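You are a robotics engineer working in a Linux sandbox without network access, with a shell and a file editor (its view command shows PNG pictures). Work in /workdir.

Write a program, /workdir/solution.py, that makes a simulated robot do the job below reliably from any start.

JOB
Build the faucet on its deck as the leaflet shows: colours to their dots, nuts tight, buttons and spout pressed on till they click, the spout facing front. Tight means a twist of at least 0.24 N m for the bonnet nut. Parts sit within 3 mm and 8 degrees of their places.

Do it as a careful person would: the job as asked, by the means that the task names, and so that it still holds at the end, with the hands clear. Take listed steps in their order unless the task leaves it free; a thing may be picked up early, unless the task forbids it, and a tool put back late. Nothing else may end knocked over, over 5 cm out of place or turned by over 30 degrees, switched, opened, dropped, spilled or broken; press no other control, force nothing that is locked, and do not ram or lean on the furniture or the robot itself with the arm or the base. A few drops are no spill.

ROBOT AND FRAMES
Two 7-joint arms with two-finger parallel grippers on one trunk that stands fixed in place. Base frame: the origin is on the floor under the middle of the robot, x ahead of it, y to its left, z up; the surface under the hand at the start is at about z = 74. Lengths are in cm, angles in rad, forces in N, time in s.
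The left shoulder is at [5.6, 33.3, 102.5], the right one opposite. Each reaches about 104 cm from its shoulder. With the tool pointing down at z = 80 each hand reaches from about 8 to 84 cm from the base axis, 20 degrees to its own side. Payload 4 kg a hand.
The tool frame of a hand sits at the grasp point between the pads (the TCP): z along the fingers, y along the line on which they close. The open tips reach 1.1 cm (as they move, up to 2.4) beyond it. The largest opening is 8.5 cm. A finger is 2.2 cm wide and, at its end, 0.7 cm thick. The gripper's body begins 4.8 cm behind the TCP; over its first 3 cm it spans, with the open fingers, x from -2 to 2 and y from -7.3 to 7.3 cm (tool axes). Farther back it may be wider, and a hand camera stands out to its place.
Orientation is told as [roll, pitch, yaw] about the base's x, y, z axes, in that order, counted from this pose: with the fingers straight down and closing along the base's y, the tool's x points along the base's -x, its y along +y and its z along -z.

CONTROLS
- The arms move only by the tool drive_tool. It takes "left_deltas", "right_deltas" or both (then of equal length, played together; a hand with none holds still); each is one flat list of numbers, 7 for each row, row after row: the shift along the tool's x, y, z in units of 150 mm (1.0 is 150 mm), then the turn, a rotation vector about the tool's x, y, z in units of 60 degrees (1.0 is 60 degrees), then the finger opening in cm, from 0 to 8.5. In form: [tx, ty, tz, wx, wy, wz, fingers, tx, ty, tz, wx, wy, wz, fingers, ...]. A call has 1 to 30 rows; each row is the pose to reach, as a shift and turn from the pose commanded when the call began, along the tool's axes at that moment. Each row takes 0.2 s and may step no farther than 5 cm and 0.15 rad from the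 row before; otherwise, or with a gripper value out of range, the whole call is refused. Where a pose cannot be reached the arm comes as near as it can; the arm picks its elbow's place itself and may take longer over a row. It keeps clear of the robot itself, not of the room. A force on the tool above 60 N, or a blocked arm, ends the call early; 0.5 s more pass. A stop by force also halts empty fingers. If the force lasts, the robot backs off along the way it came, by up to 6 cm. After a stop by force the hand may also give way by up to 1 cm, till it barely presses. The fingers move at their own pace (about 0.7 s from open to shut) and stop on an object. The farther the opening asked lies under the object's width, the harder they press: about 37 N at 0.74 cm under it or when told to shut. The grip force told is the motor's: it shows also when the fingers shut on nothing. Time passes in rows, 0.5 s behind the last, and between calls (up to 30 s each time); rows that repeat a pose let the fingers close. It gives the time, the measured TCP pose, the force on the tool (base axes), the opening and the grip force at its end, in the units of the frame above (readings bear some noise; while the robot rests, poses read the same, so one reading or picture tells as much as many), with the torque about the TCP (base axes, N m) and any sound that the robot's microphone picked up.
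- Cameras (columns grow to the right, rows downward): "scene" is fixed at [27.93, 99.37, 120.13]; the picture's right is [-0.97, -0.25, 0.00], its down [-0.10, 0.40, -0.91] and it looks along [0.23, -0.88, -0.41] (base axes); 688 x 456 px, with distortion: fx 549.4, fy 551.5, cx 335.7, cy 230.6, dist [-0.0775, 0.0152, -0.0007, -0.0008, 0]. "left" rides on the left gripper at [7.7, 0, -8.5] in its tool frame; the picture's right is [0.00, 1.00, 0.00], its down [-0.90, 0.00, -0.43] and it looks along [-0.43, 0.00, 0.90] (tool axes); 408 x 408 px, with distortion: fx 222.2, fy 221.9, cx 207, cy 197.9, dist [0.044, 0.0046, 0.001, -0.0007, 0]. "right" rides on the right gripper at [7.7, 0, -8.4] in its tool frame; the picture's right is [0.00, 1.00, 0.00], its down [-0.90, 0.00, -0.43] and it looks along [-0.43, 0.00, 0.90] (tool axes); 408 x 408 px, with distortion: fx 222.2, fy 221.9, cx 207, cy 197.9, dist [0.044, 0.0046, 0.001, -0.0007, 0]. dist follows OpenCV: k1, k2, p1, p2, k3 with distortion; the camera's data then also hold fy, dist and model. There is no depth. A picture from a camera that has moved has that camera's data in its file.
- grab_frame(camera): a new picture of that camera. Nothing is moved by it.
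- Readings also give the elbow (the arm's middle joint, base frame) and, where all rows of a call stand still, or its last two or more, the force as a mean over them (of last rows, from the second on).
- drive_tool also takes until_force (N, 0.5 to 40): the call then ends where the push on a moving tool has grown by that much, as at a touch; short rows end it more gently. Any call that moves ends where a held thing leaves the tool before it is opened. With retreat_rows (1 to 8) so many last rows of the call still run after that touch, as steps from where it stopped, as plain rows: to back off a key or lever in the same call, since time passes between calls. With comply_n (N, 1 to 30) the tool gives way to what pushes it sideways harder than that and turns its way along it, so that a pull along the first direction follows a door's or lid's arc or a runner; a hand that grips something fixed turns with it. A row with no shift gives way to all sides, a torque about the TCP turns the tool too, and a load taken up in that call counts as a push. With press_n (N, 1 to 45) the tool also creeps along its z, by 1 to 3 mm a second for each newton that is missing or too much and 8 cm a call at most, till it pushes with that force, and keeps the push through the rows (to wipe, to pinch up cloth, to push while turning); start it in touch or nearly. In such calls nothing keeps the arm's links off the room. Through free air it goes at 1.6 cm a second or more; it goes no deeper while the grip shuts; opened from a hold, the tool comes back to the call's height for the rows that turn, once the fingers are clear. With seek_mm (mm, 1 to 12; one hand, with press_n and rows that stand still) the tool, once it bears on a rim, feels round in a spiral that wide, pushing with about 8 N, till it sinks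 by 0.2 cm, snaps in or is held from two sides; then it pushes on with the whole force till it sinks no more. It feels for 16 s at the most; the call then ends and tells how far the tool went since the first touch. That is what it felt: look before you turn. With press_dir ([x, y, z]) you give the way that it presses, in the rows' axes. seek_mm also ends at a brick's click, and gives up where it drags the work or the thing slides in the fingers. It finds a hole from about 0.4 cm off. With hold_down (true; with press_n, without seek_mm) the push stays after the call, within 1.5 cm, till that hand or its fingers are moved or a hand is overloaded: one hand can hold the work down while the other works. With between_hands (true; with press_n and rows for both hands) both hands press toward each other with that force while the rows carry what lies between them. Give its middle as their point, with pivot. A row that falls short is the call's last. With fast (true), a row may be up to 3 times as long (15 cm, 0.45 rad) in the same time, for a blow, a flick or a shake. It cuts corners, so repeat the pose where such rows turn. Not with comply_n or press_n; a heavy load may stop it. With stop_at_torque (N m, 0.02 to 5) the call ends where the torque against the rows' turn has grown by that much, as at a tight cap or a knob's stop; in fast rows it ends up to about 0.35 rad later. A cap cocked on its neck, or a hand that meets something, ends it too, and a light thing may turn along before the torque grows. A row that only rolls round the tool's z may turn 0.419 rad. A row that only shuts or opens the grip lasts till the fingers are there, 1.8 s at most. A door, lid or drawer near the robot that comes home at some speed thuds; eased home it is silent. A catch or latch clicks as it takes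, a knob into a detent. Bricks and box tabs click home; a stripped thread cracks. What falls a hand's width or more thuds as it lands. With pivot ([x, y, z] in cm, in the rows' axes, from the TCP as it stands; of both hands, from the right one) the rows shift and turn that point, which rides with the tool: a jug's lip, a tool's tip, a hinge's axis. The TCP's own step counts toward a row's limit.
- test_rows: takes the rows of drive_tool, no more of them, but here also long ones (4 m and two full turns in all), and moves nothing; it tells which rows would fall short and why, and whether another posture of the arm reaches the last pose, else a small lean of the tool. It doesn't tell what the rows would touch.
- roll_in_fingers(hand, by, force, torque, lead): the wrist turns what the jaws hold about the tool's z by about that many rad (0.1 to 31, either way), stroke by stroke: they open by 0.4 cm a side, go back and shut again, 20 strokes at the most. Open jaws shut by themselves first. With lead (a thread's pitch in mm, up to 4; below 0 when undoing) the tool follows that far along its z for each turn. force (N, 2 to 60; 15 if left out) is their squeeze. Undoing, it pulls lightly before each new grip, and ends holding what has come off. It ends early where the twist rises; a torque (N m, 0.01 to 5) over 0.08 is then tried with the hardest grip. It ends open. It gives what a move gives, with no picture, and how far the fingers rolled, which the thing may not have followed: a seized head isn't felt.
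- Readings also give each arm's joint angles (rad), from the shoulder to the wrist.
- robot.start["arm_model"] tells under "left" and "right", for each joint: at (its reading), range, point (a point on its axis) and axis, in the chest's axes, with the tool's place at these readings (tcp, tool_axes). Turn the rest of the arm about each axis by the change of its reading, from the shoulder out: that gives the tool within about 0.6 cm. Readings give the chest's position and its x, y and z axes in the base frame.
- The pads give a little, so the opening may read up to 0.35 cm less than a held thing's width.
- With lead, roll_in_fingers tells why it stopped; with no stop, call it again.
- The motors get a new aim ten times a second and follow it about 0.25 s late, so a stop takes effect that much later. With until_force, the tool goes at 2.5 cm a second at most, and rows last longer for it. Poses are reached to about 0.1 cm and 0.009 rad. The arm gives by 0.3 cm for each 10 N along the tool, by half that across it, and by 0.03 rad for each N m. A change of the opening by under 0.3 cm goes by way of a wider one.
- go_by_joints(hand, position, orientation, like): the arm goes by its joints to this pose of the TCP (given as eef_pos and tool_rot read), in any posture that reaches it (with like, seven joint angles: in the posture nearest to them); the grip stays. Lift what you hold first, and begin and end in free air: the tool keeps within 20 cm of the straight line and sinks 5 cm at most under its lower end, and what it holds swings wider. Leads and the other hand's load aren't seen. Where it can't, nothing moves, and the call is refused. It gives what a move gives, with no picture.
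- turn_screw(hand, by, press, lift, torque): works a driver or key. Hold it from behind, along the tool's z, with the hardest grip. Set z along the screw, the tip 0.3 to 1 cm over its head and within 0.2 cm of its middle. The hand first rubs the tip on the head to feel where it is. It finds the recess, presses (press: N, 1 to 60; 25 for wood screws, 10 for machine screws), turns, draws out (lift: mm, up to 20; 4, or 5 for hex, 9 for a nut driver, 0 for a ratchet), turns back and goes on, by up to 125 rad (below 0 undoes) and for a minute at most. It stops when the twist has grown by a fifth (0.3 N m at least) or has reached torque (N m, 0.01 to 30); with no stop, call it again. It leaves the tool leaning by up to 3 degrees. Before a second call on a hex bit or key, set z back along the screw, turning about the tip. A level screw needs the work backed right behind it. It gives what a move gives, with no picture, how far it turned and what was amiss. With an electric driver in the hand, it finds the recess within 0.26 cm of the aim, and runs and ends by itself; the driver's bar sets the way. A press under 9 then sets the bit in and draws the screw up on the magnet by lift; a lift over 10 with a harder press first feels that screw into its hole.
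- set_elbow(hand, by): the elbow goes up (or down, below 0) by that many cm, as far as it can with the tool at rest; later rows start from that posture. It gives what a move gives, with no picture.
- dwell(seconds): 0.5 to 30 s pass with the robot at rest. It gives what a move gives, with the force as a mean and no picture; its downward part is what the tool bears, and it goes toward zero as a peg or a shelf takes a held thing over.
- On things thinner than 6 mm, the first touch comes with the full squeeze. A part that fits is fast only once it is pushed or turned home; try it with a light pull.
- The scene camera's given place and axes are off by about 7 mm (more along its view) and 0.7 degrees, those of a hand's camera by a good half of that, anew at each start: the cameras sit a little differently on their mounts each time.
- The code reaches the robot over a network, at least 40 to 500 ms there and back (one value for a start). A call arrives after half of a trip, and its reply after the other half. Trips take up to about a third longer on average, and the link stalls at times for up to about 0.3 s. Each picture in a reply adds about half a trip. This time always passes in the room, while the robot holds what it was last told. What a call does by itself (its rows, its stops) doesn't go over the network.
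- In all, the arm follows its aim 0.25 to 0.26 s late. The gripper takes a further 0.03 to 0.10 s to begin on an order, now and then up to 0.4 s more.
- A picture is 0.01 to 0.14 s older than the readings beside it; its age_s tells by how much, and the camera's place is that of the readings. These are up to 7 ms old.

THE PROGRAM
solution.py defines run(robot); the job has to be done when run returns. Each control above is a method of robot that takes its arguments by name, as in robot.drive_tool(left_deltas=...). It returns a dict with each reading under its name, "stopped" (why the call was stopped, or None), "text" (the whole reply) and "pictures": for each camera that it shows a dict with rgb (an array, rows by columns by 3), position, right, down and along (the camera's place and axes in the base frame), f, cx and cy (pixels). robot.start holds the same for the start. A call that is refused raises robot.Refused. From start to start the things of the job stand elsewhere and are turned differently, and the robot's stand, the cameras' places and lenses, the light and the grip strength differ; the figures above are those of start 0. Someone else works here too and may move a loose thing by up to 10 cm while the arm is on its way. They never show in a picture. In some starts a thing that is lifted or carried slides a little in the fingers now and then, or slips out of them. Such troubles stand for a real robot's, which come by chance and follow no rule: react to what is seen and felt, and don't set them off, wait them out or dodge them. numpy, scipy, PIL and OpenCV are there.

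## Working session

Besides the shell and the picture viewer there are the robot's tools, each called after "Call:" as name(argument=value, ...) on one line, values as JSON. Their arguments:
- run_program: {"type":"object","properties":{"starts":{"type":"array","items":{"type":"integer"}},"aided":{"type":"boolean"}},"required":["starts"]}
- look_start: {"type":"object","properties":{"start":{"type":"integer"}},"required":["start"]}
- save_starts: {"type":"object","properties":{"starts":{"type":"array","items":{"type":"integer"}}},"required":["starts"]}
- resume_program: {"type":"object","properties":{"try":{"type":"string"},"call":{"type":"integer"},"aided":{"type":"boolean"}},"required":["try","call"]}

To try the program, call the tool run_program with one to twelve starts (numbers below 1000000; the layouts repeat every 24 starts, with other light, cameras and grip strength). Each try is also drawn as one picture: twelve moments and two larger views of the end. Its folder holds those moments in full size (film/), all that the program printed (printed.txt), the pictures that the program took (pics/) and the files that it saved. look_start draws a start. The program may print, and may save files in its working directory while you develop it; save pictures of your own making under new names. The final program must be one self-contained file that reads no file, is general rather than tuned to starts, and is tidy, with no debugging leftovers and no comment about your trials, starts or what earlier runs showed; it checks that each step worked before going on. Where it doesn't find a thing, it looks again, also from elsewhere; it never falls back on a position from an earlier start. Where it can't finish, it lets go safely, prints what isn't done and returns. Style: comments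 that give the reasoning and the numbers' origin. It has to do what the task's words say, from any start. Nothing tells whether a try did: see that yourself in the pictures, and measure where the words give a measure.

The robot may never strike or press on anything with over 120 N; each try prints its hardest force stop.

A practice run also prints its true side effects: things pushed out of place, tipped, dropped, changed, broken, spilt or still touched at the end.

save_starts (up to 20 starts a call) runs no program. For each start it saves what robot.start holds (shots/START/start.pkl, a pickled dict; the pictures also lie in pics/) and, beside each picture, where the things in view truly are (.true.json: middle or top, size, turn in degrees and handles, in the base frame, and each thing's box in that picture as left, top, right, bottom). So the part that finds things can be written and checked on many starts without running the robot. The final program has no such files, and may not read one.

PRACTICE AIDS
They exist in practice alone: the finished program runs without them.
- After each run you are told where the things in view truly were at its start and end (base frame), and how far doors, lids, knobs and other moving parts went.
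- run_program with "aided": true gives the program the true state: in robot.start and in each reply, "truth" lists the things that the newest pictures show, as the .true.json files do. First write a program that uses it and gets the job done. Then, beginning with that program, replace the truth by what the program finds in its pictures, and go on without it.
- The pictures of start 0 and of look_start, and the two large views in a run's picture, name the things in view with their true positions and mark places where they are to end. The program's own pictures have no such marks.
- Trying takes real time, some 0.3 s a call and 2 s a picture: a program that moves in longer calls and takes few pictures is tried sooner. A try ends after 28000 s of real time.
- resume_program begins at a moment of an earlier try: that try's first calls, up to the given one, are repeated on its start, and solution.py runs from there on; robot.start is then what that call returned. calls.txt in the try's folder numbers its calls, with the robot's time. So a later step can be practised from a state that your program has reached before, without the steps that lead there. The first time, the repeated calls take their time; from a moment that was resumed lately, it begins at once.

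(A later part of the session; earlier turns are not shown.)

```bash
cd /workdir && cat src/f_arm.py src/g_bench.py
```

```text
# ------------------------------------------------------------------------------------ arms

SHOULDER = np.array([5.6, 33.3, 0.0])   # from the chest
SAFE_TIPS = TABLE + 13.0                # empty fingers travel over the tallest loose part, wherever it may be


class Arm:
    """One arm.  Rows count from the commanded pose, which no reading tells, so it is kept in aim."""

    def __init__(self, robot, hand):
        self.robot, self.hand, self.side = robot, hand, 1 if hand == "left" else -1
        self.reply = robot.start
        self.shoulder = np.array(robot.start["chest position"]) + SHOULDER * [1, self.side, 1]
        self.rest = Pose(np.array([42.0, 52.0 * self.side, TABLE + 26]), 0.0)
        self.opening = self.read("width")
        self.aim = self.goal = self.pose(self.wrist_bearing())
        self.held = None     # the part in the jaws, in the tool frame
        self.gripped_at = 0  # and the opening at which they shut on it
        self.balked = []     # goals that ended in trouble; the next plan shuns them
        self.heard = ""
        self.camera = Camera(robot.start["pictures"][hand], *self.frame())

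    def read(self, name):
        return self.reply[f"{self.hand}_{name}"]

    def frame(self):
        return (np.array(self.read("eef_pos"), float),
                Rotation.from_euler("xyz", self.read("tool_rot")).as_matrix() @ READING_ZERO)

    def outward(self, pos):
        return np.arctan2(pos[1] - self.shoulder[1], pos[0] - self.shoulder[0])

    def wrist(self, pose):
        """Where the wrist is in a pose, from the shoulder."""
        return pose.pos - WRIST_BACK * pose.axes[:, 2] - self.shoulder

    def stretch(self, pose):
        return np.linalg.norm(self.wrist(pose))

    def wrist_bend(self, pose):
        """The angle between the forearm and the fingers in a pose, with the elbow up."""
        along, stretch = unit(self.wrist(pose)), self.stretch(pose)
        dip = np.arccos(np.clip((stretch ** 2 + FOREARM ** 2 - UPPER_ARM ** 2) / (2 * stretch * FOREARM), -1, 1))
        return np.arccos((np.cos(dip) * along - np.sin(dip) * unit(UP - along[2] * along)) @ pose.axes[:, 2])

    def unfolded(self, pose):
        """A pose, moved outward if the wrist would be too near the shoulder there or higher up."""
        wrist = self.wrist(pose)
        lack = np.sqrt(FOLDED ** 2 - np.clip(wrist[2], 0, FOLDED) ** 2) - np.hypot(*wrist[:2])
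        return pose.shifted(lack * unit(wrist * [1, 1, 0])) if lack > 0 else pose

    def wrist_bearing(self):
        """The bearing, roughly, from the last joint: it tells which way round the wrist is wound."""
        return self.outward(self.frame()[0]) - self.side * self.read("joint angles")[6]

    def pose(self, near=None):
        """The measured pose, its bearing counted within half a turn of near (or of the aim's)."""
        (pos, axes), near = self.frame(), self.aim.bearing if near is None else near
        return Pose(pos, near + wrap(np.arctan2(axes[0, 1], -axes[1, 1]) - near), np.arctan2(axes[2, 0], -axes[2, 2]))

    def load(self):
        """The held part in the base frame."""
        return self.held.carried(*self.frame())

    def look(self):
        reply = self.robot.grab_frame(camera=self.hand)
        self.heard += str(reply.get("heard", ""))
        dev_look(self, reply)  # DEV
        return View(reply["pictures"][self.hand], self.camera, self.read("width"), *self.frame())

    def clicked(self):
        return "snap" in self.heard or "click" in self.heard

    def call(self, control, **arguments):
        try:
            self.reply = getattr(self.robot, control)(**arguments)
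        except self.robot.Refused as refusal:
            raise Trouble(f"the {self.hand} arm refused a move ({refusal})") from None
        self.heard += str(self.reply.get("heard", ""))
        return self.reply["stopped"] or ""

    def drive(self, poses, **options):
        """Go through poses, one to a row.  Returns whether a touch asked for in options ended it."""
        for first in range(0, len(poses), 30):
            rows, origin, axes, some = [], self.aim.pos, self.aim.axes, poses[first:first + 30]
            for pose in some:
                twist = Rotation.from_matrix(axes.T @ pose.axes).as_rotvec()
                rows += [*((pose.pos - origin) @ axes / 15), *(twist / (PI / 3)), self.opening]
            stop = self.call("drive_tool", **{f"{self.hand}_deltas": [float(x) for x in rows]}, **options)
            short = any("out of reach" in key for key in self.reply)
            self.aim = self.pose((self.aim.bearing + some[-1].bearing) / 2) if stop or short else some[-1]
            if "left the tool" in stop:
                raise self.lose()
            if short or (stop and not options):
                raise Trouble(f"the {self.hand} arm did not get there ({stop or 'out of reach'})")
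            if stop:
                return True
        return False

    def lose(self):
        """Note that the jaws are empty, and where the part was last."""
        lost, self.held = self.held and self.load(), None
        return Trouble("the part left the fingers", lost)

    def move(self, *goals, step=4.0):
        """A free move.  The arm arrives within about 0.15 cm, so the reading slowly mends the aim."""
        poses = [self.aim]
        for goal in goals:
            poses += poses[-1].toward(goal, step)
        self.drive(poses[1:] + 2 * poses[-1:])
        now = self.pose()
        self.aim = Pose(*(a + 0.3 * (b - a) for a, b in ((self.aim.pos, now.pos), (self.aim.bearing, now.bearing),
                                                         (self.aim.tilt, now.tilt))))

    def settle(self, goal):
        """Take out what is left of a move's error; friction in the joints leaves some 0.07 cm."""
        for _ in range(4):
            error = goal.pos - self.pose().pos
            if np.hypot(*error[:2]) < 0.05 and abs(error[2]) < 0.12:
                break
            self.drive(3 * [self.aim.shifted(0.8 * error)])
            self.check_jaws()

    def check_jaws(self):
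        """Empty jaws reach the opening asked and so stop pressing, or they shut."""
        if self.held and (self.read("gripper_force") < 3 or self.read("width") < 0.3):
            raise self.lose()

    def travel(self, goal, room, opening=None):
        """Go over all obstacles to above goal; it ends higher than goal where the room demands."""
        self.goal, self.opening = goal, self.opening if opening is None else opening
        way = [self.aim] + [self.unfolded(pose) for pose in self.aim.toward(goal, 2.4)]
        if self.held:
            sagging = self.held.surface() + [0, 0, 0.7]   # it may slide down in the jaws
            way = room.route(way, np.vstack([gripper_points(self.read("width")), sagging]), 0)
        else:
            way = room.route(way, gripper_points(self.read("width"), self.opening), SAFE_TIPS + tip_reach(self.opening))
        # The first pose is repeated, so that the lagging arm is up before it moves off.
        self.move(way[0], *way, step=3.5)
        self.check_jaws()

    def lower(self, z, force, step):
        """Go straight down till the TCP is at z or something pushes back.  Returns whether it touched."""
        poses = self.aim.toward(self.aim.at_height(z), step)
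        return self.drive(poses + 2 * poses[-1:], until_force=force)

    def ease_off(self):
        """Aim at where the tool is, so that it stops pushing."""
        self.drive(2 * [replace(self.aim, pos=self.pose().pos)])

    def set_jaws(self, opening):
        self.opening = float(np.clip(opening, 0, 8.5))
        self.drive(4 * [self.aim])

    def roll(self, **arguments):
        """Turn what the jaws stand round, stroke by stroke.  Returns whether its twist rose, and the angle."""
        stop = self.call("roll_in_fingers", hand=self.hand, **arguments)
        self.aim, self.opening = self.pose(self.wrist_bearing()), self.read("width")
        return bool(stop), self.reply["fingers rolled"]

    def take_posture(self, pose):
        """Go by the joints to a pose, elbow up and the last joint in the middle of its range."""
        out = self.outward(pose.pos)
        like = [-self.side * out, 0.4, 0, 1.5, 0, 1.2, -self.side * (pose.bearing - out)]
        angles = Rotation.from_matrix(pose.axes @ READING_ZERO).as_euler("xyz")
        self.call("go_by_joints", hand=self.hand, position=pose.pos.tolist(), orientation=angles.tolist(),
                  like=[float(x) for x in like])
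        self.aim = self.pose(pose.bearing)

    def park(self, room):
        """Out of the other arm's way.  Elbow and wrist wander from move to move; here they are set right."""
        if np.linalg.norm(self.aim.pos - self.rest.pos) > 1:
            self.travel(self.rest, room)
        joints = self.read("joint angles")
        if abs(joints[2]) > 0.8 or abs(joints[4]) > 1.2:
            with suppress(Trouble):   # the posture that it has will do, if less well
                self.take_posture(self.rest)


# ------------------------------------------------------------------------------- the bench

LOOKING_DOWN = 0.445   # the tilt at which a hand's camera looks straight down
SURVEY_Z = TABLE + 37
# Three staggered rows of camera places, (x, tilt, ys): every spot shows in two pictures at least,
# though the fingers hide a wedge of each.
SURVEY = [(43, 0.1, range(-66, 58, 20)), (56, 0.35, range(-56, 50, 20)), (73, LOOKING_DOWN, range(-66, 58, 20))]
LEAST_SCORE = 0.22   # colour times edge strength: a part scores over 0.3, a look-alike under 0.2
SURE_SCORE = 0.4     # with any attitude allowed, a look-alike can score nearly this


class Bench:
    """What is known of the bench, and the looking that keeps it up to date."""

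    def __init__(self, robot):
        self.arms = [Arm(robot, hand) for hand in ("left", "right")]
        self.deck = self.leaflet = self.mat = None
        self.fixtures = []    # columns of the racks and holders
        self.pedestals = []   # where the gaskets lay at first
        self.peg = None       # and where the spout stood
        self.loose, self.mounted = [], []
        self.mirages = []     # where a part seemed to be, but was not

    # ---- the room

    def room(self, without=None, site=None):
        """The obstacles; but for one loose part, and for what stands on one site of the deck."""
        if self.mat is None:
            return Room([], HOLDER_TOP + SPOUT.height)
        columns = [(self.deck.outline(), DECK_TOP)] + self.fixtures
        columns += [(circle(self.deck.at(0, y, 0), 1.4), top)
                    for y, top in ((VALVE_Y, VALVE_TOP), (0, POST_TOP), (-VALVE_Y, VALVE_TOP)) if y != site]
        columns += [(circle(pos, 1.5), RACK_TOP + 0.8) for pos in self.pedestals
                    if without is None or apart(pos, without.pos) > 1.5]
        for thing in self.loose + self.mounted:
            if thing is not without and (site is None or self.site_under(thing) != site):
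                columns += thing.columns()
        foot, yaw = self.leaflet
        for z in np.arange(0, LEAFLET_HEIGHT, 0.5):
            columns.append((rectangle(foot, yaw, (z * LEAFLET_LEAN, 18), LEAFLET_HALF), TABLE + z + 0.5))
        return Room(columns)

    def site_under(self, thing):
        return next((y for y in SITES if apart(thing.pos, self.deck.at(0, y, 0)) < 1.5), None)

    def room_round(self, thing):
        """The obstacles to gripping a loose part."""
        return self.room(without=thing, site=self.site_under(thing))

    def engage(self, arm):
        """Clear the way for one arm."""
        for other in self.arms:
            if other is not arm:
                other.park(self.room())

    def picture(self, arm, eye, bearing=0.0, tilt=LOOKING_DOWN):
        """A picture from eye, or from as near to it as the arm gets."""
        pose, room = Pose(np.zeros(3), bearing, tilt), self.room()
        pose = pose.shifted(eye - pose.axes @ arm.camera.mount_pos)
        while arm.stretch(pose) > STRETCH - 2:
            pose = pose.shifted(-heading(arm.outward(pose.pos)))
        self.engage(arm)
        with suppress(Trouble):
            arm.travel(pose, room, opening=0)
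            low = max(pose.pos[2], room.lowest(pose, gripper_points(0), 2.0) + 1.5)
            if low < arm.aim.pos[2] - 2:
                arm.lower(low, 4, 0.5)
        return arm.look()

    def look_round(self, pos, height):
        """Four pictures from round a place; the fingers hide the near side of each, so they lie toward the wrist."""
        arm = self.nearer_arm(pos)
        # Close to the shoulder the hand has to look from the side, with the wrist toward the middle of the bench.
        bearing = 0.0 if apart(pos, arm.shoulder) > 44 else arm.outward(pos) + arm.side * 2.0
        return [self.picture(arm, np.r_[pos[:2], TABLE] + height * turn(bearing * UP) @ [x, y, 1], bearing)
                for x, y in ((-0.26, -0.26), (0.07, -0.26), (0.07, 0.26), (-0.26, 0.26))]

    def nearer_arm(self, pos):
        return min(self.arms, key=lambda arm: apart(arm.shoulder, pos))

    # ---- the first look

    def explore(self):
        for arm in self.arms:
            arm.take_posture(arm.rest)
        views = self.survey()
        for arm in self.arms:
            arm.camera.mat = mat_colour([view.rgb for view in views if view.camera is arm.camera])
        for view in views:
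            view.refresh()
        self.deck = find_deck(views)
        if self.deck is None:
            views += self.survey(shift=(-6, -8))
            self.deck = find_deck(views)
        if self.deck is None:
            raise GiveUp("the deck was not found")
        # With the cameras as they come, all is known to a cm, which is enough to go near the deck.
        plan = Plan(views, *BENCH)
        holders = [(outline.min(0) + outline.max(0)) / 2 for outline in blocks(plan)]
        holders.sort(key=lambda pos: -apart(pos, self.deck.pos))
        spout_views = self.spot_spout(holders[:4], -5) or self.spot_spout(holders, 1)
        if not spout_views:
            raise GiveUp("the spout was not found")
        self.chart(plan)
        self.calibrate(views)
        for view in spout_views:
            view.refresh()
        self.loose = [measure(spout_views, self.loose[0], 1.0)[0]]
        self.peg = self.loose[0].pos
        self.chart(plan)
        if not self.take_stock(plan):
            self.take_stock(Plan(views + self.survey(shift=(-6, -8)), *BENCH))
        self.note_fixtures(plan)
        dev_chart(self, views)  # DEV

    def survey(self, shift=(0, 0)):
        return [self.picture(arm, np.array([x + shift[0], y + shift[1], SURVEY_Z]), 0.0, tilt)
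                for arm in self.arms for row, (x, tilt, ys) in enumerate(SURVEY)
                for y in ys[::arm.side * (1 if row % 2 else -1)] if y * arm.side > 0]

    def calibrate(self, views):
        """Close pictures of the deck, from sides that tell a camera's shift from its turn."""
        for rise in (0, 3):
            for arm in self.arms:
                y, across = arm.side * 3, -arm.side * PI / 2
                for x, y, z, bearing, tilt in ((-7, y, 22, 0, LOOKING_DOWN), (2, y, 21, 0, 0),
                                               (0, -2, 22, across, 0.25), (0, 2, 21, -across * 0.7, 0.1)):
                    views = views + [self.picture(arm, self.deck.at(x, y, DECK_TOP + z + rise), bearing, tilt)]
            misfit = calibrate(views, self.deck)
            note("calibration", misfit, self.deck, [arm.camera.error for arm in self.arms])  # DEV
            if misfit < 0.3:
                return
        raise GiveUp("the cameras could not be calibrated on the deck")

    def spot_spout(self, holders, ahead):
        """Find the spout on one of some blocks, from ahead of each (or from before it).  Returns the pictures.

        Its arch shows well only from the side.
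        """
        for middle in holders:
            views = [self.picture(self.nearer_arm(middle), np.r_[middle[:2] + (ahead, y), SURVEY_Z]) for y in (-9, 9)]
            score, spout = find_spout(views, middle, 5.4)
            note("spout", middle, score, spout and (spout.pos, spout.yaw, spout.axes[:, 2]))  # DEV
            if score > 0.12:   # chrome mirrors the mat, so even the spout scores low
                self.loose.append(spout)
                return views
        return []

    def chart(self, plan):
        self.mat, self.leaflet = mat_outline(plan), find_leaflet(plan.views, self.deck)

    def open_ground(self, plan):
        """Where a part can stand: on the mat, 2 cm within its edge, but not under the deck or the leaflet."""
        mat = cv2.erode(plan.covered(self.mat).astype(np.uint8), np.ones((21, 21), np.uint8), borderValue=0) > 0
        return mat & ~plan.covered(self.deck.outline()) & ~plan.covered(rectangle(*self.leaflet, (0, 18), LEAFLET_HALF))

    def take_stock(self, plan):
        """Find the parts of the kit; the best matches claim their places first.  Returns whether all are there."""
        ground, wanted, offers = self.open_ground(plan), {}, []
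        for kind, colour, count in KIT:
            wanted[kind, colour] = count
            offers += candidates(plan, kind, colour, RACK_TOP if kind is GASKET else TABLE, ground, count + 6)
        self.loose = [thing for thing in self.loose if thing.kind is SPOUT]
        for score, thing in sorted(offers, key=lambda offer: -offer[0]):
            clash = any(apart(thing.pos, other.pos) < 0.8 * (thing.kind.radius + other.kind.radius)
                        for other in self.loose if other.kind is not SPOUT)
            if score > LEAST_SCORE and wanted[thing.kind, thing.colour] and not clash:
                wanted[thing.kind, thing.colour] -= 1
                self.loose.append(thing)
                note("stock", thing.name, round(score, 2), thing.pos, round(thing.yaw, 2))  # DEV
            elif score > 0.15:  # DEV
                note("  rejected", thing.name, round(score, 2), thing.pos)  # DEV
        note("missing", [(k.name, c, n) for (k, c), n in wanted.items() if n])  # DEV
        return not any(wanted.values())

    def note_fixtures(self, plan):
        self.pedestals = sorted((thing.pos for thing in self.loose if thing.kind is GASKET), key=lambda pos: pos[1])
        self.fixtures = [(circle(self.peg, 0.6), PEG_TOP)]
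        if len(self.pedestals) == 3:
            left = self.pedestals[2] - self.pedestals[0]
            board = rectangle(self.pedestals[1], np.arctan2(-left[0], left[1]), (-3, 3), 12.5)
            self.fixtures.append((board, TABLE + 0.6))
        for outline in blocks(plan):
            # Neither that board counts, nor a brass part that looks like wood.
            if all(apart(outline.mean(0), thing.pos) > (7 if thing.kind is GASKET else 1.5)
                   for thing in self.loose if thing.kind is not SPOUT):
                self.fixtures.append((outline, HOLDER_TOP if depth_inside(outline, self.peg) > 0 else TABLE + 2.4))

    # ---- finding a part again

    def standing_near(self, views, thing, floor, span):
        """Upright parts of one sort within span of a thing, other than those known to be elsewhere: (score, part)."""
        plan = Plan(views, np.maximum(thing.pos[:2] - span - 4, BENCH[0]),
                    np.minimum(thing.pos[:2] + span + 4, BENCH[1] + 4))
        ground = self.open_ground(plan) & (np.hypot(plan.x - thing.pos[0], plan.y - thing.pos[1]) < span)
        return [(score, found) for score, found in candidates(plan, thing.kind, thing.colour, floor, ground, 5)
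                if all(apart(found.pos, other.pos) > 2 for other in self.loose if other is not thing)]

    def sight(self, view, thing):
        """Measure a part anew in one close picture: where it was, else within the 10 cm that it may have been moved."""
        def by_colours(span):
            offers = self.standing_near([view], thing, thing.pos[2], span) if thing.upright and thing.kind.zones else []
            score, found = max(offers, key=lambda offer: offer[0], default=(0, None))
            offers and note("sight", thing.name, span, round(score, 2), found and found.pos - thing.pos)  # DEV
            return found if score > LEAST_SCORE else None

        found = by_colours(2.5) or by_edges(view, thing) or by_colours(12)
        if found is None:
            raise Trouble(f"the {thing.name} is not where it was", thing)
        thing.pos, thing.axes = found.pos, found.axes

    def likeliest(self, views, part, span):
        """The likeliest way for a part to lie within span of its last place: (score, part).

        Strange patches on the bare mat are tried first; only then the deck, the posts and the holders.
        """
        def credit(thing):
            grey_on_grey = thing.tint == "grey" and depth_inside(self.deck.outline(), thing.middle) > -1
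            known = (any(apart(thing.middle, other.middle) < 1 for other in self.loose)
                     or any(np.linalg.norm(thing.middle - other.middle) < 1
                            for other in self.mounted if other.kind is thing.kind))
            on_its_head = 1 if thing.lean < 2.3 else 0.85 if thing.kind is HANDLE else 0.96
            return ((0 if known else 1) * (0.75 if grey_on_grey else 1) * on_its_head
                    * 0.6 ** sum(np.linalg.norm(thing.middle - place) < 1.5 for place in self.mirages))

        def rated(offers):
            for score, thing in offers:
                near = facing(views, thing.middle, 4)
                if thing.kind is BUTTON:   # its few edges fit any attitude, but its colour gives a sharp outline
                    score += 0.8 * (overlap(near, thing, thing.tint) - 0.85)
                yield (score + 0.4 * overlap(near, thing)) * credit(thing), thing

        room, plan = self.room(), Plan(views, *BENCH)
        for view in views:
            view.mark_strange(room, self.mat)
        near = (plan.covered(self.mat) & ~plan.covered(rectangle(*self.leaflet, (0, 18), LEAFLET_HALF))
                & (np.hypot(plan.x - part.middle[0], plan.y - part.middle[1]) < span))
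        places = np.c_[plan.x[near], plan.y[near]]
        places = np.c_[places, room.tops(places, 0)]
        places = places[places[:, 2] < DECK_TOP + 0.6]
        sites = [self.deck.at(0, y, DECK_TOP - 1.8 if y == HOLE_Y else DECK_TOP) for y in SITES]
        sites += self.pedestals if part.kind is GASKET else []
        sites = [site for site in sites if apart(site, part.middle) < span + part.kind.reach]
        if part.kind is SPOUT:
            spout = find_spout(views, self.peg, 0.6)[1]
            offers = list(rated([measure(facing(views, spout.middle, 4), spout, 0.3)[::-1]] if spout else []))
        else:
            offers = list(rated(measure_fallen(facing(views, thing.middle, 4), thing, True)
                                for _, thing in self.standing_near(views, part, TABLE, span + 1)))
        for tint, caught_on in (("strange", []), (part.tint, sites)):
            offers += rated(find_fallen(views, part, room, places, tint, caught_on, credit))
            best = max(offers, key=lambda offer: offer[0], default=(0.0, part))
            if best[0] > SURE_SCORE and overlap(facing(views, best[1].middle, 4), best[1]) > 0.4:
                break
        dev_offers(self, views, part, offers)  # DEV
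        note("likeliest", part.name, span, tint, [(round(s, 2), t.middle, round(t.lean, 2)) for s, t in sorted(offers, key=lambda o: -o[0])[:4]])  # DEV
        return best

    def search(self, part):
        """Find a part that has gone astray: round its last place first, then over the whole bench, twice."""
        views = self.look_round(part.middle, max(27, 23 + part.kind.height))
        score, found = self.likeliest(views, part, 20)
        for enough, shift in ((SURE_SCORE, (0, 0)), (LEAST_SCORE, (-6, -8))):
            if score < enough:
                views += self.survey(shift)
                score, found = self.likeliest(views, part, 160)
        if score < LEAST_SCORE / 2:
            raise GiveUp(f"the {part.name} was not found")
        self.loose.append(found)   # so that the close look keeps clear of it
        views = self.look_round(found.middle, 15 + found.middle[2] - TABLE + max(found.kind.reach - 2, 0))
        self.loose.remove(found)
        close_score, close = self.likeliest(views, found, 2)
        if close_score < 0.5 * score:
            self.mirages.append(found.middle)
            raise Trouble(f"a close look does not show the {part.name}", part)
        self.ground(close)
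        self.loose.append(close)
        dev_found(close)  # DEV
        return close

    def ground(self, thing):
        """Pictures from above tell a height only to some 0.3 cm; a part that seems sunk in the ground is put on it."""
        for level in (TABLE, DECK_TOP):
            lack = level - thing.surface()[:, 2].min()
            if 0 < lack < 0.6 and (level == TABLE or depth_inside(self.deck.outline(), thing.middle) > -0.5):
                thing.pos = thing.pos + lack * UP
```

```bash
cd /workdir && cat src/h_job.py
```

```text
# --------------------------------------------------------------------------------- the job

ATTEMPTS = 14         # for one step; a part that has fallen on its head takes three, one in a corner more
NUT_TWIST = 0.24      # N m, as the job asks
TWIST_DOUBT = 0.06    # twice the scatter of the wrist's readings
NUT_PITCH = 2.0       # mm
NUT_TRAVEL = 6 * PI   # the thread has three turns
NUT_TIGHT = 2.2       # height of the tight nut over the deck
# The loose-fitting parts fall home by themselves from this height; what could stop them is 0.8 cm or more above it.
GUIDED = {GASKET: 2.0, COVER: 2.5, FLANGE: 1.6, COLLAR: 1.0, SPRAYER: 1.6}
# Where to try a part that bears on a rim: the clearances are 0.06 cm and more, the errors up to 0.25.
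PECKS = np.vstack([circle(0 * UP, 0.12, 6), circle(0 * UP, 0.22, 10)])


@dataclass(eq=False)
class Step:
    """One picture of the leaflet: which part, on which site along the deck, and its foot's height over the deck."""
    kind: Kind
    colour: str
    site: float
    seat: float

    def takes(self, thing):
        return (thing.kind, thing.colour) == (self.kind, self.colour)

    def __str__(self):
        place = dict(zip(SITES, ("left valve", "middle post", "right valve", "sprayer hole")))[self.site]
        return f"{self.colour + ' ' if self.colour else ''}{self.kind.name} at the {place}"


def leaflet_steps(sides):
    steps = [Step(GASKET, None, site, 0.0) for site in (VALVE_Y, 0, -VALVE_Y)]
    for colour in ("red", "blue"):
        site = sides[colour] * VALVE_Y
        steps += [Step(CARTRIDGE, colour, site, 0.85), Step(NUT, None, site, 2.75), Step(COVER, None, site, 0.4),
                  Step(HANDLE, None, site, 5.1), Step(BUTTON, colour, site, 7.1)]
    return steps + [Step(BUSH, None, 0, 0.8), Step(FLANGE, None, 0, 0.4), Step(SPOUT, None, 0, 2.8),
                    Step(COLLAR, None, HOLE_Y, -1.8), Step(SPRAYER, None, HOLE_Y, -1.2)]


class Job(Bench):
    def __init__(self, robot):
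        super().__init__(robot)
        self.site = None   # the place of the step in hand
        self.nudges = []   # from where and which way parts were nudged

    def goal(self, step):
        """The part of a step as it is to stand: handles square to the deck, the spout's outlet to the front."""
        pos = self.deck.at(0, step.site, DECK_TOP + step.seat)
        return Thing(step.kind, step.colour, pos, turn((self.deck.yaw + PI) * UP))

    def plan_step(self, thing, step):
        return plan_carry(self.arms, thing, self.room_round(thing), self.goal(step),
                          self.room(without=thing, site=step.site)) if thing.upright else None

    def plan_regrip(self, thing):
        return plan_regrip(self.arms, thing, self.room_round(thing), lambda held: self.spots_for(thing, held))

    def choose(self, step):
        """The part that is easiest to bring to a step's place; one that was not seen is looked for from there."""
        def cost(thing):
            plan = self.plan_step(thing, step)
            return plan.cost + 0.01 * apart(thing.pos, goal.pos) if plan else np.inf

        goal = self.goal(step)
        return min(filter(step.takes, self.loose), key=cost, default=goal)

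    # ---- taking and leaving

    def approach(self, thing, planner):
        """Bring the open jaws just over a part, measuring it on the way: it may be moved meanwhile."""
        for attempt in range(4):
            carry, was = planner(thing), replace(thing)
            if carry is None:
                raise Trouble(f"there is no way to grip the {thing.name}")
            arm, take = carry.arm, carry.take
            note("plan", thing.name, thing.pos, arm.hand, round(carry.cost, 2), take, carry.put)  # DEV
            self.engage(arm)
            back = take.axes[:, 2] if thing.upright else -UP
            arm.travel(take.shifted(-8 * back), self.room(), opening=min(thing.kind.width + 4, 8.5))
            self.sight(arm.look(), thing)
            if apart(was.pos, thing.pos) > 1.5:
                continue
            twist = wrap(Rotation.from_matrix(thing.axes @ was.axes.T).as_rotvec()[2], PI / 2)
            twist *= thing.kind is HANDLE or not thing.upright   # round parts that stand are taken from any side
            take = Pose(thing.middle + turn(twist * UP) @ (take.pos - was.middle), take.bearing + twist, take.tilt)
            arm.opening = carry.opening
            over = max(self.room().lowest(take, gripper_points(arm.opening), 1.25) + 0.8, take.pos[2] + 1.5)
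            arm.move(take.at_height(max(over, arm.aim.pos[2])), take.at_height(over))
            # The fingers hide much of it here, so a doubt counts only twice.
            if attempt > 1 or by_edges(arm.look(), thing):
                return replace(carry, take=take)
        raise Trouble(f"the {thing.name} does not stay in its place")

    def pick(self, thing, planner):
        """Grip a loose part as planner(part) would.  Returns the plan."""
        carry = self.approach(thing, planner)
        arm, take, kind = carry.arm, carry.take, thing.kind
        if arm.lower(take.pos[2], 4, 0.5) and arm.pose().pos[2] > take.pos[2] + 0.4:
            raise Trouble(f"the fingers met something on their way to the {thing.name}")
        arm.settle(take)
        arm.set_jaws(carry.width - 1.5)   # twice as far under its width as the full squeeze needs
        width = arm.read("width")
        note("grip", thing.name, width, arm.read("gripper_force"), arm.pose().pos - take.pos, round(take.bearing, 2), take.tilt)  # DEV
        if abs(width - carry.width) > (0.3 if thing.upright else 1.3) or arm.read("gripper_force") < 5 or width < 0.3:
            arm.set_jaws(carry.opening)
            self.mirages.append(thing.middle)
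            raise Trouble(f"the jaws did not close on the {thing.name}")
        if width < carry.width - 0.6:
            arm.set_jaws(width - 1.5)
        if kind is HANDLE and thing.upright:
            thing.axes = turn((arm.pose().bearing + PI / 4) * UP)   # the jaws square it to themselves
        arm.held, arm.gripped_at = as_held(thing, *arm.frame()), arm.read("width")
        self.loose.remove(thing)
        dev_held(arm, "gripped")  # DEV
        if thing.pos[2] > TABLE + 1:
            arm.move(arm.aim.shifted((4 if kind is SPOUT else 1.5) * UP), step=0.7)   # gently off its peg
        return carry

    def let_go(self, arm):
        """Open without pushing, and rise clear of the part.  Returns the part."""
        thing = arm.load()
        arm.ease_off()
        arm.held = None
        arm.set_jaws(max(arm.read("width"), thing.kind.width) + ROOM_TO_LET_GO)
        clear = thing.surface()[:, 2].max() + 1.0 + tip_reach(arm.opening)
        with suppress(Trouble):   # at full stretch the arm may fall short; the next move rises first in any case
            if abs(arm.aim.tilt) > 0.7:   # fingers that lie so flat may be under a piece of it
                arm.move(arm.aim.shifted(-4.5 * arm.aim.axes[:, 2]), step=1.5)
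            arm.move(arm.aim.at_height(max(clear, arm.aim.pos[2] + 6)), step=2.0)
        return thing

    def spots_for(self, thing, held):
        """Where to leave a part that is held so: bare places from which an arm can take it on, the nearest first."""
        if thing.kind is SPOUT and putting_tilt(held)[2]:
            return [self.peg]   # it cannot stand without
        spots = np.array([(x, y, TABLE) for x in np.arange(36, 76, 3.0) for y in np.arange(-54, 55, 3.0)])
        spots = spots[self.room(without=thing).tops(spots, max(5.0, np.ceil(thing.kind.reach))) < TABLE + 0.1]
        arms = [arm for arm in self.arms if apart(arm.shoulder, self.site) < 72] or self.arms
        spots = [spot for spot in spots[depth_inside(self.mat, spots) > 7]
                 if min(apart(arm.shoulder, spot) for arm in arms) < 66]
        return sorted(spots, key=lambda spot: apart(spot, thing.pos) + apart(spot, self.site))

    def way_down(self, arm):
        """The best pose in which to leave the held part, or None."""
        return best_put(arm, arm.held, arm.read("width"), self.room(), self.spots_for(arm.load(), arm.held))

    def set_down(self, arm, pose):
        """Leave the held part where it is in that pose, or lower.  Returns it; it is not yet counted as loose."""
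        there = arm.held.carried(pose.pos, pose.axes)
        if there.kind is SPOUT and there.upright:
            self.insert(arm, replace(there, pos=self.peg), pose.bearing, 2.5)
        else:
            arm.travel(pose, self.room())
            arm.lower(pose.pos[2] - 2.0, 3, 0.25)
        return self.let_go(arm)

    def put_aside(self, arm):
        """Set down a part that could not be set in; it may have slid in the jaws, and a new grip mends that."""
        arm.move(arm.aim.shifted(3 * UP), step=0.7)
        pose = self.way_down(arm)
        if pose is None:
            raise GiveUp(f"there is no place to leave the {arm.held.name}")
        return self.set_down(arm, pose)

    def regrip(self, thing):
        """Set a part down anew: within reach, with room round it, and upright or half way there.  Returns it."""
        carry = self.pick(thing, self.plan_regrip)
        arm, stood = carry.arm, thing.upright and thing.kind is not SPOUT
        thing = self.set_down(arm, self.way_down(arm) or carry.put)
        if stood:   # else it is not sure how it came to rest
            thing = replace(thing, pos=np.r_[thing.pos[:2], TABLE], axes=turn(thing.yaw * UP))
            self.loose.append(thing)
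        else:
            arm.park(self.room())
        return thing

    def neighbours(self, thing):
        """The loose parts within 3 cm of a part, the nearest first."""
        def gap(other):
            return np.linalg.norm((thing.surface()[:, None] - other.surface())[..., :2], axis=-1).min()

        return [other for other in sorted(self.loose, key=gap) if other is not thing and gap(other) < 3]

    def nudge(self, thing):
        """Roll or slide a part out of a corner.  It has to be looked for afterwards."""
        plan = plan_nudge(self.arms, thing, self.room_round(thing), self.room(), self.nudges)
        if plan is None:   # perhaps it has knocked a neighbour away, which then only seems to be in the way
            raise Trouble(f"the {thing.name} cannot be reached", next(iter(self.neighbours(thing)), None))
        arm, first, last, way = plan
        note("drag", thing.name, arm.hand, first, last)  # DEV
        self.nudges.append((thing.middle, way))
        self.engage(arm)
        arm.travel(first, self.room(), opening=0)
        self.loose.remove(thing)
        on_top = apart(first.pos + tip_reach(0) * first.axes[:, 2], thing.middle) < 1
        arm.lower(first.pos[2] - (2 * thing.kind.reach if on_top else 0), 3, 0.25)
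        # The arm gives 0.03 cm for each N, so 0.15 cm lower it bears on the part with 5 N.
        arm.drive(arm.aim.toward(last.at_height(arm.aim.pos[2] - 0.15 * on_top), 0.5), until_force=10)
        arm.move(arm.aim.shifted(4 * UP - 0.5 * way), step=1.5)

    # ---- setting in

    def line_up(self, arm, goal, bearing):
        """Bring the held part upright over what stands on its place.  Returns the pose in which it is seated."""
        if goal.kind is SPOUT:
            bearing += wrap(goal.yaw - arm.held.carried(goal.pos, holding_pose(arm.held, goal.pos, bearing).axes).yaw)
        seated = holding_pose(arm.held, goal.pos, bearing)
        above = seated.shifted((self.room().tops(goal.pos[None], 0.5)[0] + 0.7 - goal.pos[2]) * UP)
        arm.travel(above, self.room())
        if not arm.lower(above.pos[2], 4, 0.5):
            arm.settle(above)
        self.check_seat(arm, goal)
        return seated

    def check_seat(self, arm, goal):
        """A part that is well held keeps the opening to 0.1 cm, and its post guides it to within 0.2 cm of the axis."""
        if abs(arm.read("width") - arm.gripped_at) > 0.35:
            raise Trouble(f"the {goal.name} has turned in the jaws")
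        if apart(arm.load().pos, goal.pos) > 0.7:
            raise Trouble(f"the {goal.name} has gone beside its place")

    def insert(self, arm, goal, bearing, guided):
        """Lower the held part to its seat; wherever it bears higher than guided over that, feel for the way on."""
        seated, arm.heard = self.line_up(arm, goal, bearing), ""
        dev_held(arm, "above")  # DEV
        # The collar is held by its rim; the sideways drag of the spiral would swing it over.
        seeks, pecks = 0 if goal.kind is COLLAR else 2, list(PECKS)
        was, force = np.inf, 4
        for _ in range(30):
            # A chamfer's sideways push ends the call too, but leaves the hand nearer the middle.
            arm.lower(min(seated.pos[2], arm.aim.pos[2]) - 2.0, force, 0.3)
            high, force = arm.load().pos[2] - goal.pos[2], 7
            note("insert", goal.name, round(high, 2), arm.load().pos[:2] - goal.pos[:2], arm.heard)  # DEV
            # It may have slid down in the jaws, so it counts as seated from 0.45 cm higher.
            if high < 0.45 or (goal.kind in SNAPS and arm.clicked()):
                return
            if high < was - 0.1:
                was = high
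            elif high < guided:
                return
            elif seeks:
                arm.drive([arm.aim], press_n=20 if goal.kind is SPOUT else 8,   # the spout clicks at up to 17 N
                          seek_mm=4, press_dir=(-UP @ arm.aim.axes).tolist())
                arm.aim, seeks = arm.pose(), seeks - 1
            elif pecks:
                lifted = arm.aim.shifted(0.3 * UP)
                arm.drive([lifted] + 3 * [seated.shifted(pecks.pop(0)).at_height(lifted.pos[2])])
                force = 3
            else:
                break
        raise Trouble(f"the {goal.name} did not go on")

    def press_home(self, arm, goal):
        """Press the held part down, harder each time, till it clicks."""
        for force in (10, 20, 30):
            if not arm.clicked():
                arm.lower(arm.aim.pos[2] - 0.03 * force - 0.6, force, 0.15)   # the arm gives 0.03 cm for each N
                arm.ease_off()
                note("press", force, arm.load().pos - goal.pos, arm.heard)  # DEV
        # One that bears 30 N at the depth of its seat has clicked before.
        if not arm.clicked() and arm.load().pos[2] > goal.pos[2] + 0.1:
            raise Trouble(f"the {goal.name} did not click")

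    def mount(self, thing, step):
        goal = self.goal(step)
        # A part that slipped out over its place may have fallen right home.
        if step.kind in SNAPS + (HANDLE,) or apart(thing.pos, goal.pos) > 0.4 or thing.pos[2] > goal.pos[2] + 0.4:
            carry = self.pick(thing, lambda part: self.plan_step(part, step))
            arm = carry.arm
            self.insert(arm, goal, carry.put.bearing, GUIDED.get(step.kind, 0))
            if step.kind in SNAPS:
                self.press_home(arm, goal)
            self.check_seat(arm, goal)
            self.let_go(arm)
            dev_after(arm, goal)  # DEV
            if not in_place(arm.look(), goal):
                raise Trouble(f"the {goal.name} does not show in its place", goal)
        else:
            self.loose.remove(thing)
        self.mounted.append(goal)

    def place(self, step):
        """Get the part of one step to its seat, whatever befalls it on the way."""
        self.site, thing = self.goal(step).pos, self.choose(step)
        for attempt in range(ATTEMPTS):
            try:
                for arm in self.arms:
                    thing = self.put_aside(arm) if arm.held else thing
                if thing not in self.loose:
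                    thing = self.search(thing)
                if not step.takes(thing):   # it was only in the way
                    thing = self.choose(step)
                if not self.plan_step(thing, step) and not self.plan_regrip(thing):
                    thing = next((other for other in self.neighbours(thing)
                                  if other.kind is not SPOUT and self.plan_regrip(other)), thing)
                if step.takes(thing) and self.plan_step(thing, step):
                    return self.mount(thing, step)
                if self.plan_regrip(thing):
                    thing = self.regrip(thing)
                else:
                    self.nudge(thing)
            except Trouble as trouble:
                print(f"{step}: {trouble}")
                for arm in self.arms:
                    arm.balked.append(arm.goal)
                thing = trouble.astray or thing
                if thing in self.loose and (trouble.astray or attempt):   # a second failure calls for a closer look
                    self.loose.remove(thing)
        raise GiveUp(f"{ATTEMPTS} attempts at the {step} failed")

    # ---- the nuts

    def twist(self, arm, pose):
        """Turn the nut on with the hardest grip, a little at a time.  Returns the twist that it bore."""
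        arm.move(pose)
        arm.settle(pose)
        idle, twists = arm.read("torque")[2], [0.0]
        arm.set_jaws(0)
        # The twist peaks each time the pads climb one of its twelve corners, 0.52 rad apart.  The hand
        # stops soon after a good peak, since behind a corner the pads urge the nut back.
        while len(twists) <= 16 and max(twists) < 1.9 * NUT_TWIST:
            arm.drive([replace(arm.aim, bearing=arm.aim.bearing - by) for by in (0.025, 0.05)])
            twists.append(arm.read("torque")[2] - idle)
            if max(twists[:-3], default=0) >= max(*twists[-3:], NUT_TWIST + TWIST_DOUBT):
                break
        arm.set_jaws(NUT.width + ROOM_TO_LET_GO)
        note("twist", np.array(twists))  # DEV
        return max(twists)

    def tighten(self, nut, step):
        """Run the nut down its thread, then prove the twist by the wrist's own reading."""
        rolled = 0.0
        # A weak gripper barely has the doubt to spare; when it has done its best twice, less will do.
        for doubt in TWIST_DOUBT * np.array([1, 1, 0.5, 0]):
            try:
                room = self.room(site=step.site)
                _, pose, arm = min(((*best_grip(arm, nut, 0.0, room, ROOM_TO_GRIP), arm) for arm in self.arms),
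                                   key=lambda option: option[0])
                if pose is None:
                    break
                self.engage(arm)
                arm.travel(pose, self.room(), opening=NUT.width + ROOM_TO_GRIP)
                arm.lower(pose.pos[2], 4, 0.5)
                arm.settle(pose)
                # One call rolls some 16 rad.  A stop long before the thread's end is only a rough spot.
                for _ in range(4):
                    stopped, angle = arm.roll(by=25, lead=NUT_PITCH, torque=0.8 * NUT_TWIST)
                    rolled += angle
                    note("roll", rolled, stopped, arm.aim.pos - pose.pos, arm.heard)  # DEV
                    if rolled > NUT_TRAVEL + (-1.3 if stopped else 2):
                        break
                # The nut has sunk by its three turns; the stroke is set evenly about the free bearing.
                twist = self.twist(arm, replace(pose.shifted(-0.35 * UP), bearing=pose.bearing + 0.4))
                arm.move(arm.aim.shifted(8 * UP), step=2.0)
                if twist >= NUT_TWIST + doubt:
                    nut.pos[2] = DECK_TOP + NUT_TIGHT
                    return
            except Trouble as trouble:
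                print(f"{step}: {trouble}")
        raise GiveUp(f"the {step} did not come tight")

    # ---- all of it

    def inspect(self, steps):
        """A last look at what tops each post, since later steps passed over it.  Returns the steps that are amiss."""
        def amiss(goal):
            askew = goal.kind is SPOUT and abs(wrap(measure(views, goal, 0.3)[0].yaw - goal.yaw)) > np.radians(8)
            return askew or not any(in_place(view, goal) for view in views)

        eyes = [self.deck.at(-8, y, SURVEY_Z) for y in (-VALVE_Y, VALVE_Y)]
        views = [self.picture(self.nearer_arm(eye), eye) for eye in eyes]
        return [step for step in steps if step.kind in SNAPS and amiss(self.goal(step))]

    def withdraw(self):
        """Leave what is still held on the mat, and take the hands away."""
        for arm in self.arms:
            with suppress(Trouble, GiveUp):
                if arm.held:
                    self.loose.append(self.put_aside(arm))
            with suppress(Trouble):
                if arm.held:   # no place was found for it: it is left on whatever lies under it
                    arm.lower(TABLE, 3, 0.5)
                    self.let_go(arm)
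                arm.park(self.room())

    def build(self):
        left = ["everything"]
        try:
            self.explore()
            left = leaflet_steps(self.deck.sides)
            while left:
                self.mirages.clear()
                for arm in self.arms:
                    arm.balked.clear()
                self.place(left[0])
                if left[0].kind is NUT:
                    self.tighten(self.mounted[-1], left[0])
                left.pop(0)
            left = self.inspect(leaflet_steps(self.deck.sides))
            if left:
                raise GiveUp("the last look shows a fault")
            print("The faucet is built.")
        except Exception as reason:   # whatever it is, the hands have to let go and come away
            note("CRASH" if not isinstance(reason, GiveUp) else "!giveup", __import__("traceback").format_exc())  # DEV
            print(f"Stopped: {reason}.  Not done: {', '.join(map(str, left))}.")
        self.withdraw()
        dev_final(self)  # DEV


def run(robot):
    Job(robot).build()
```

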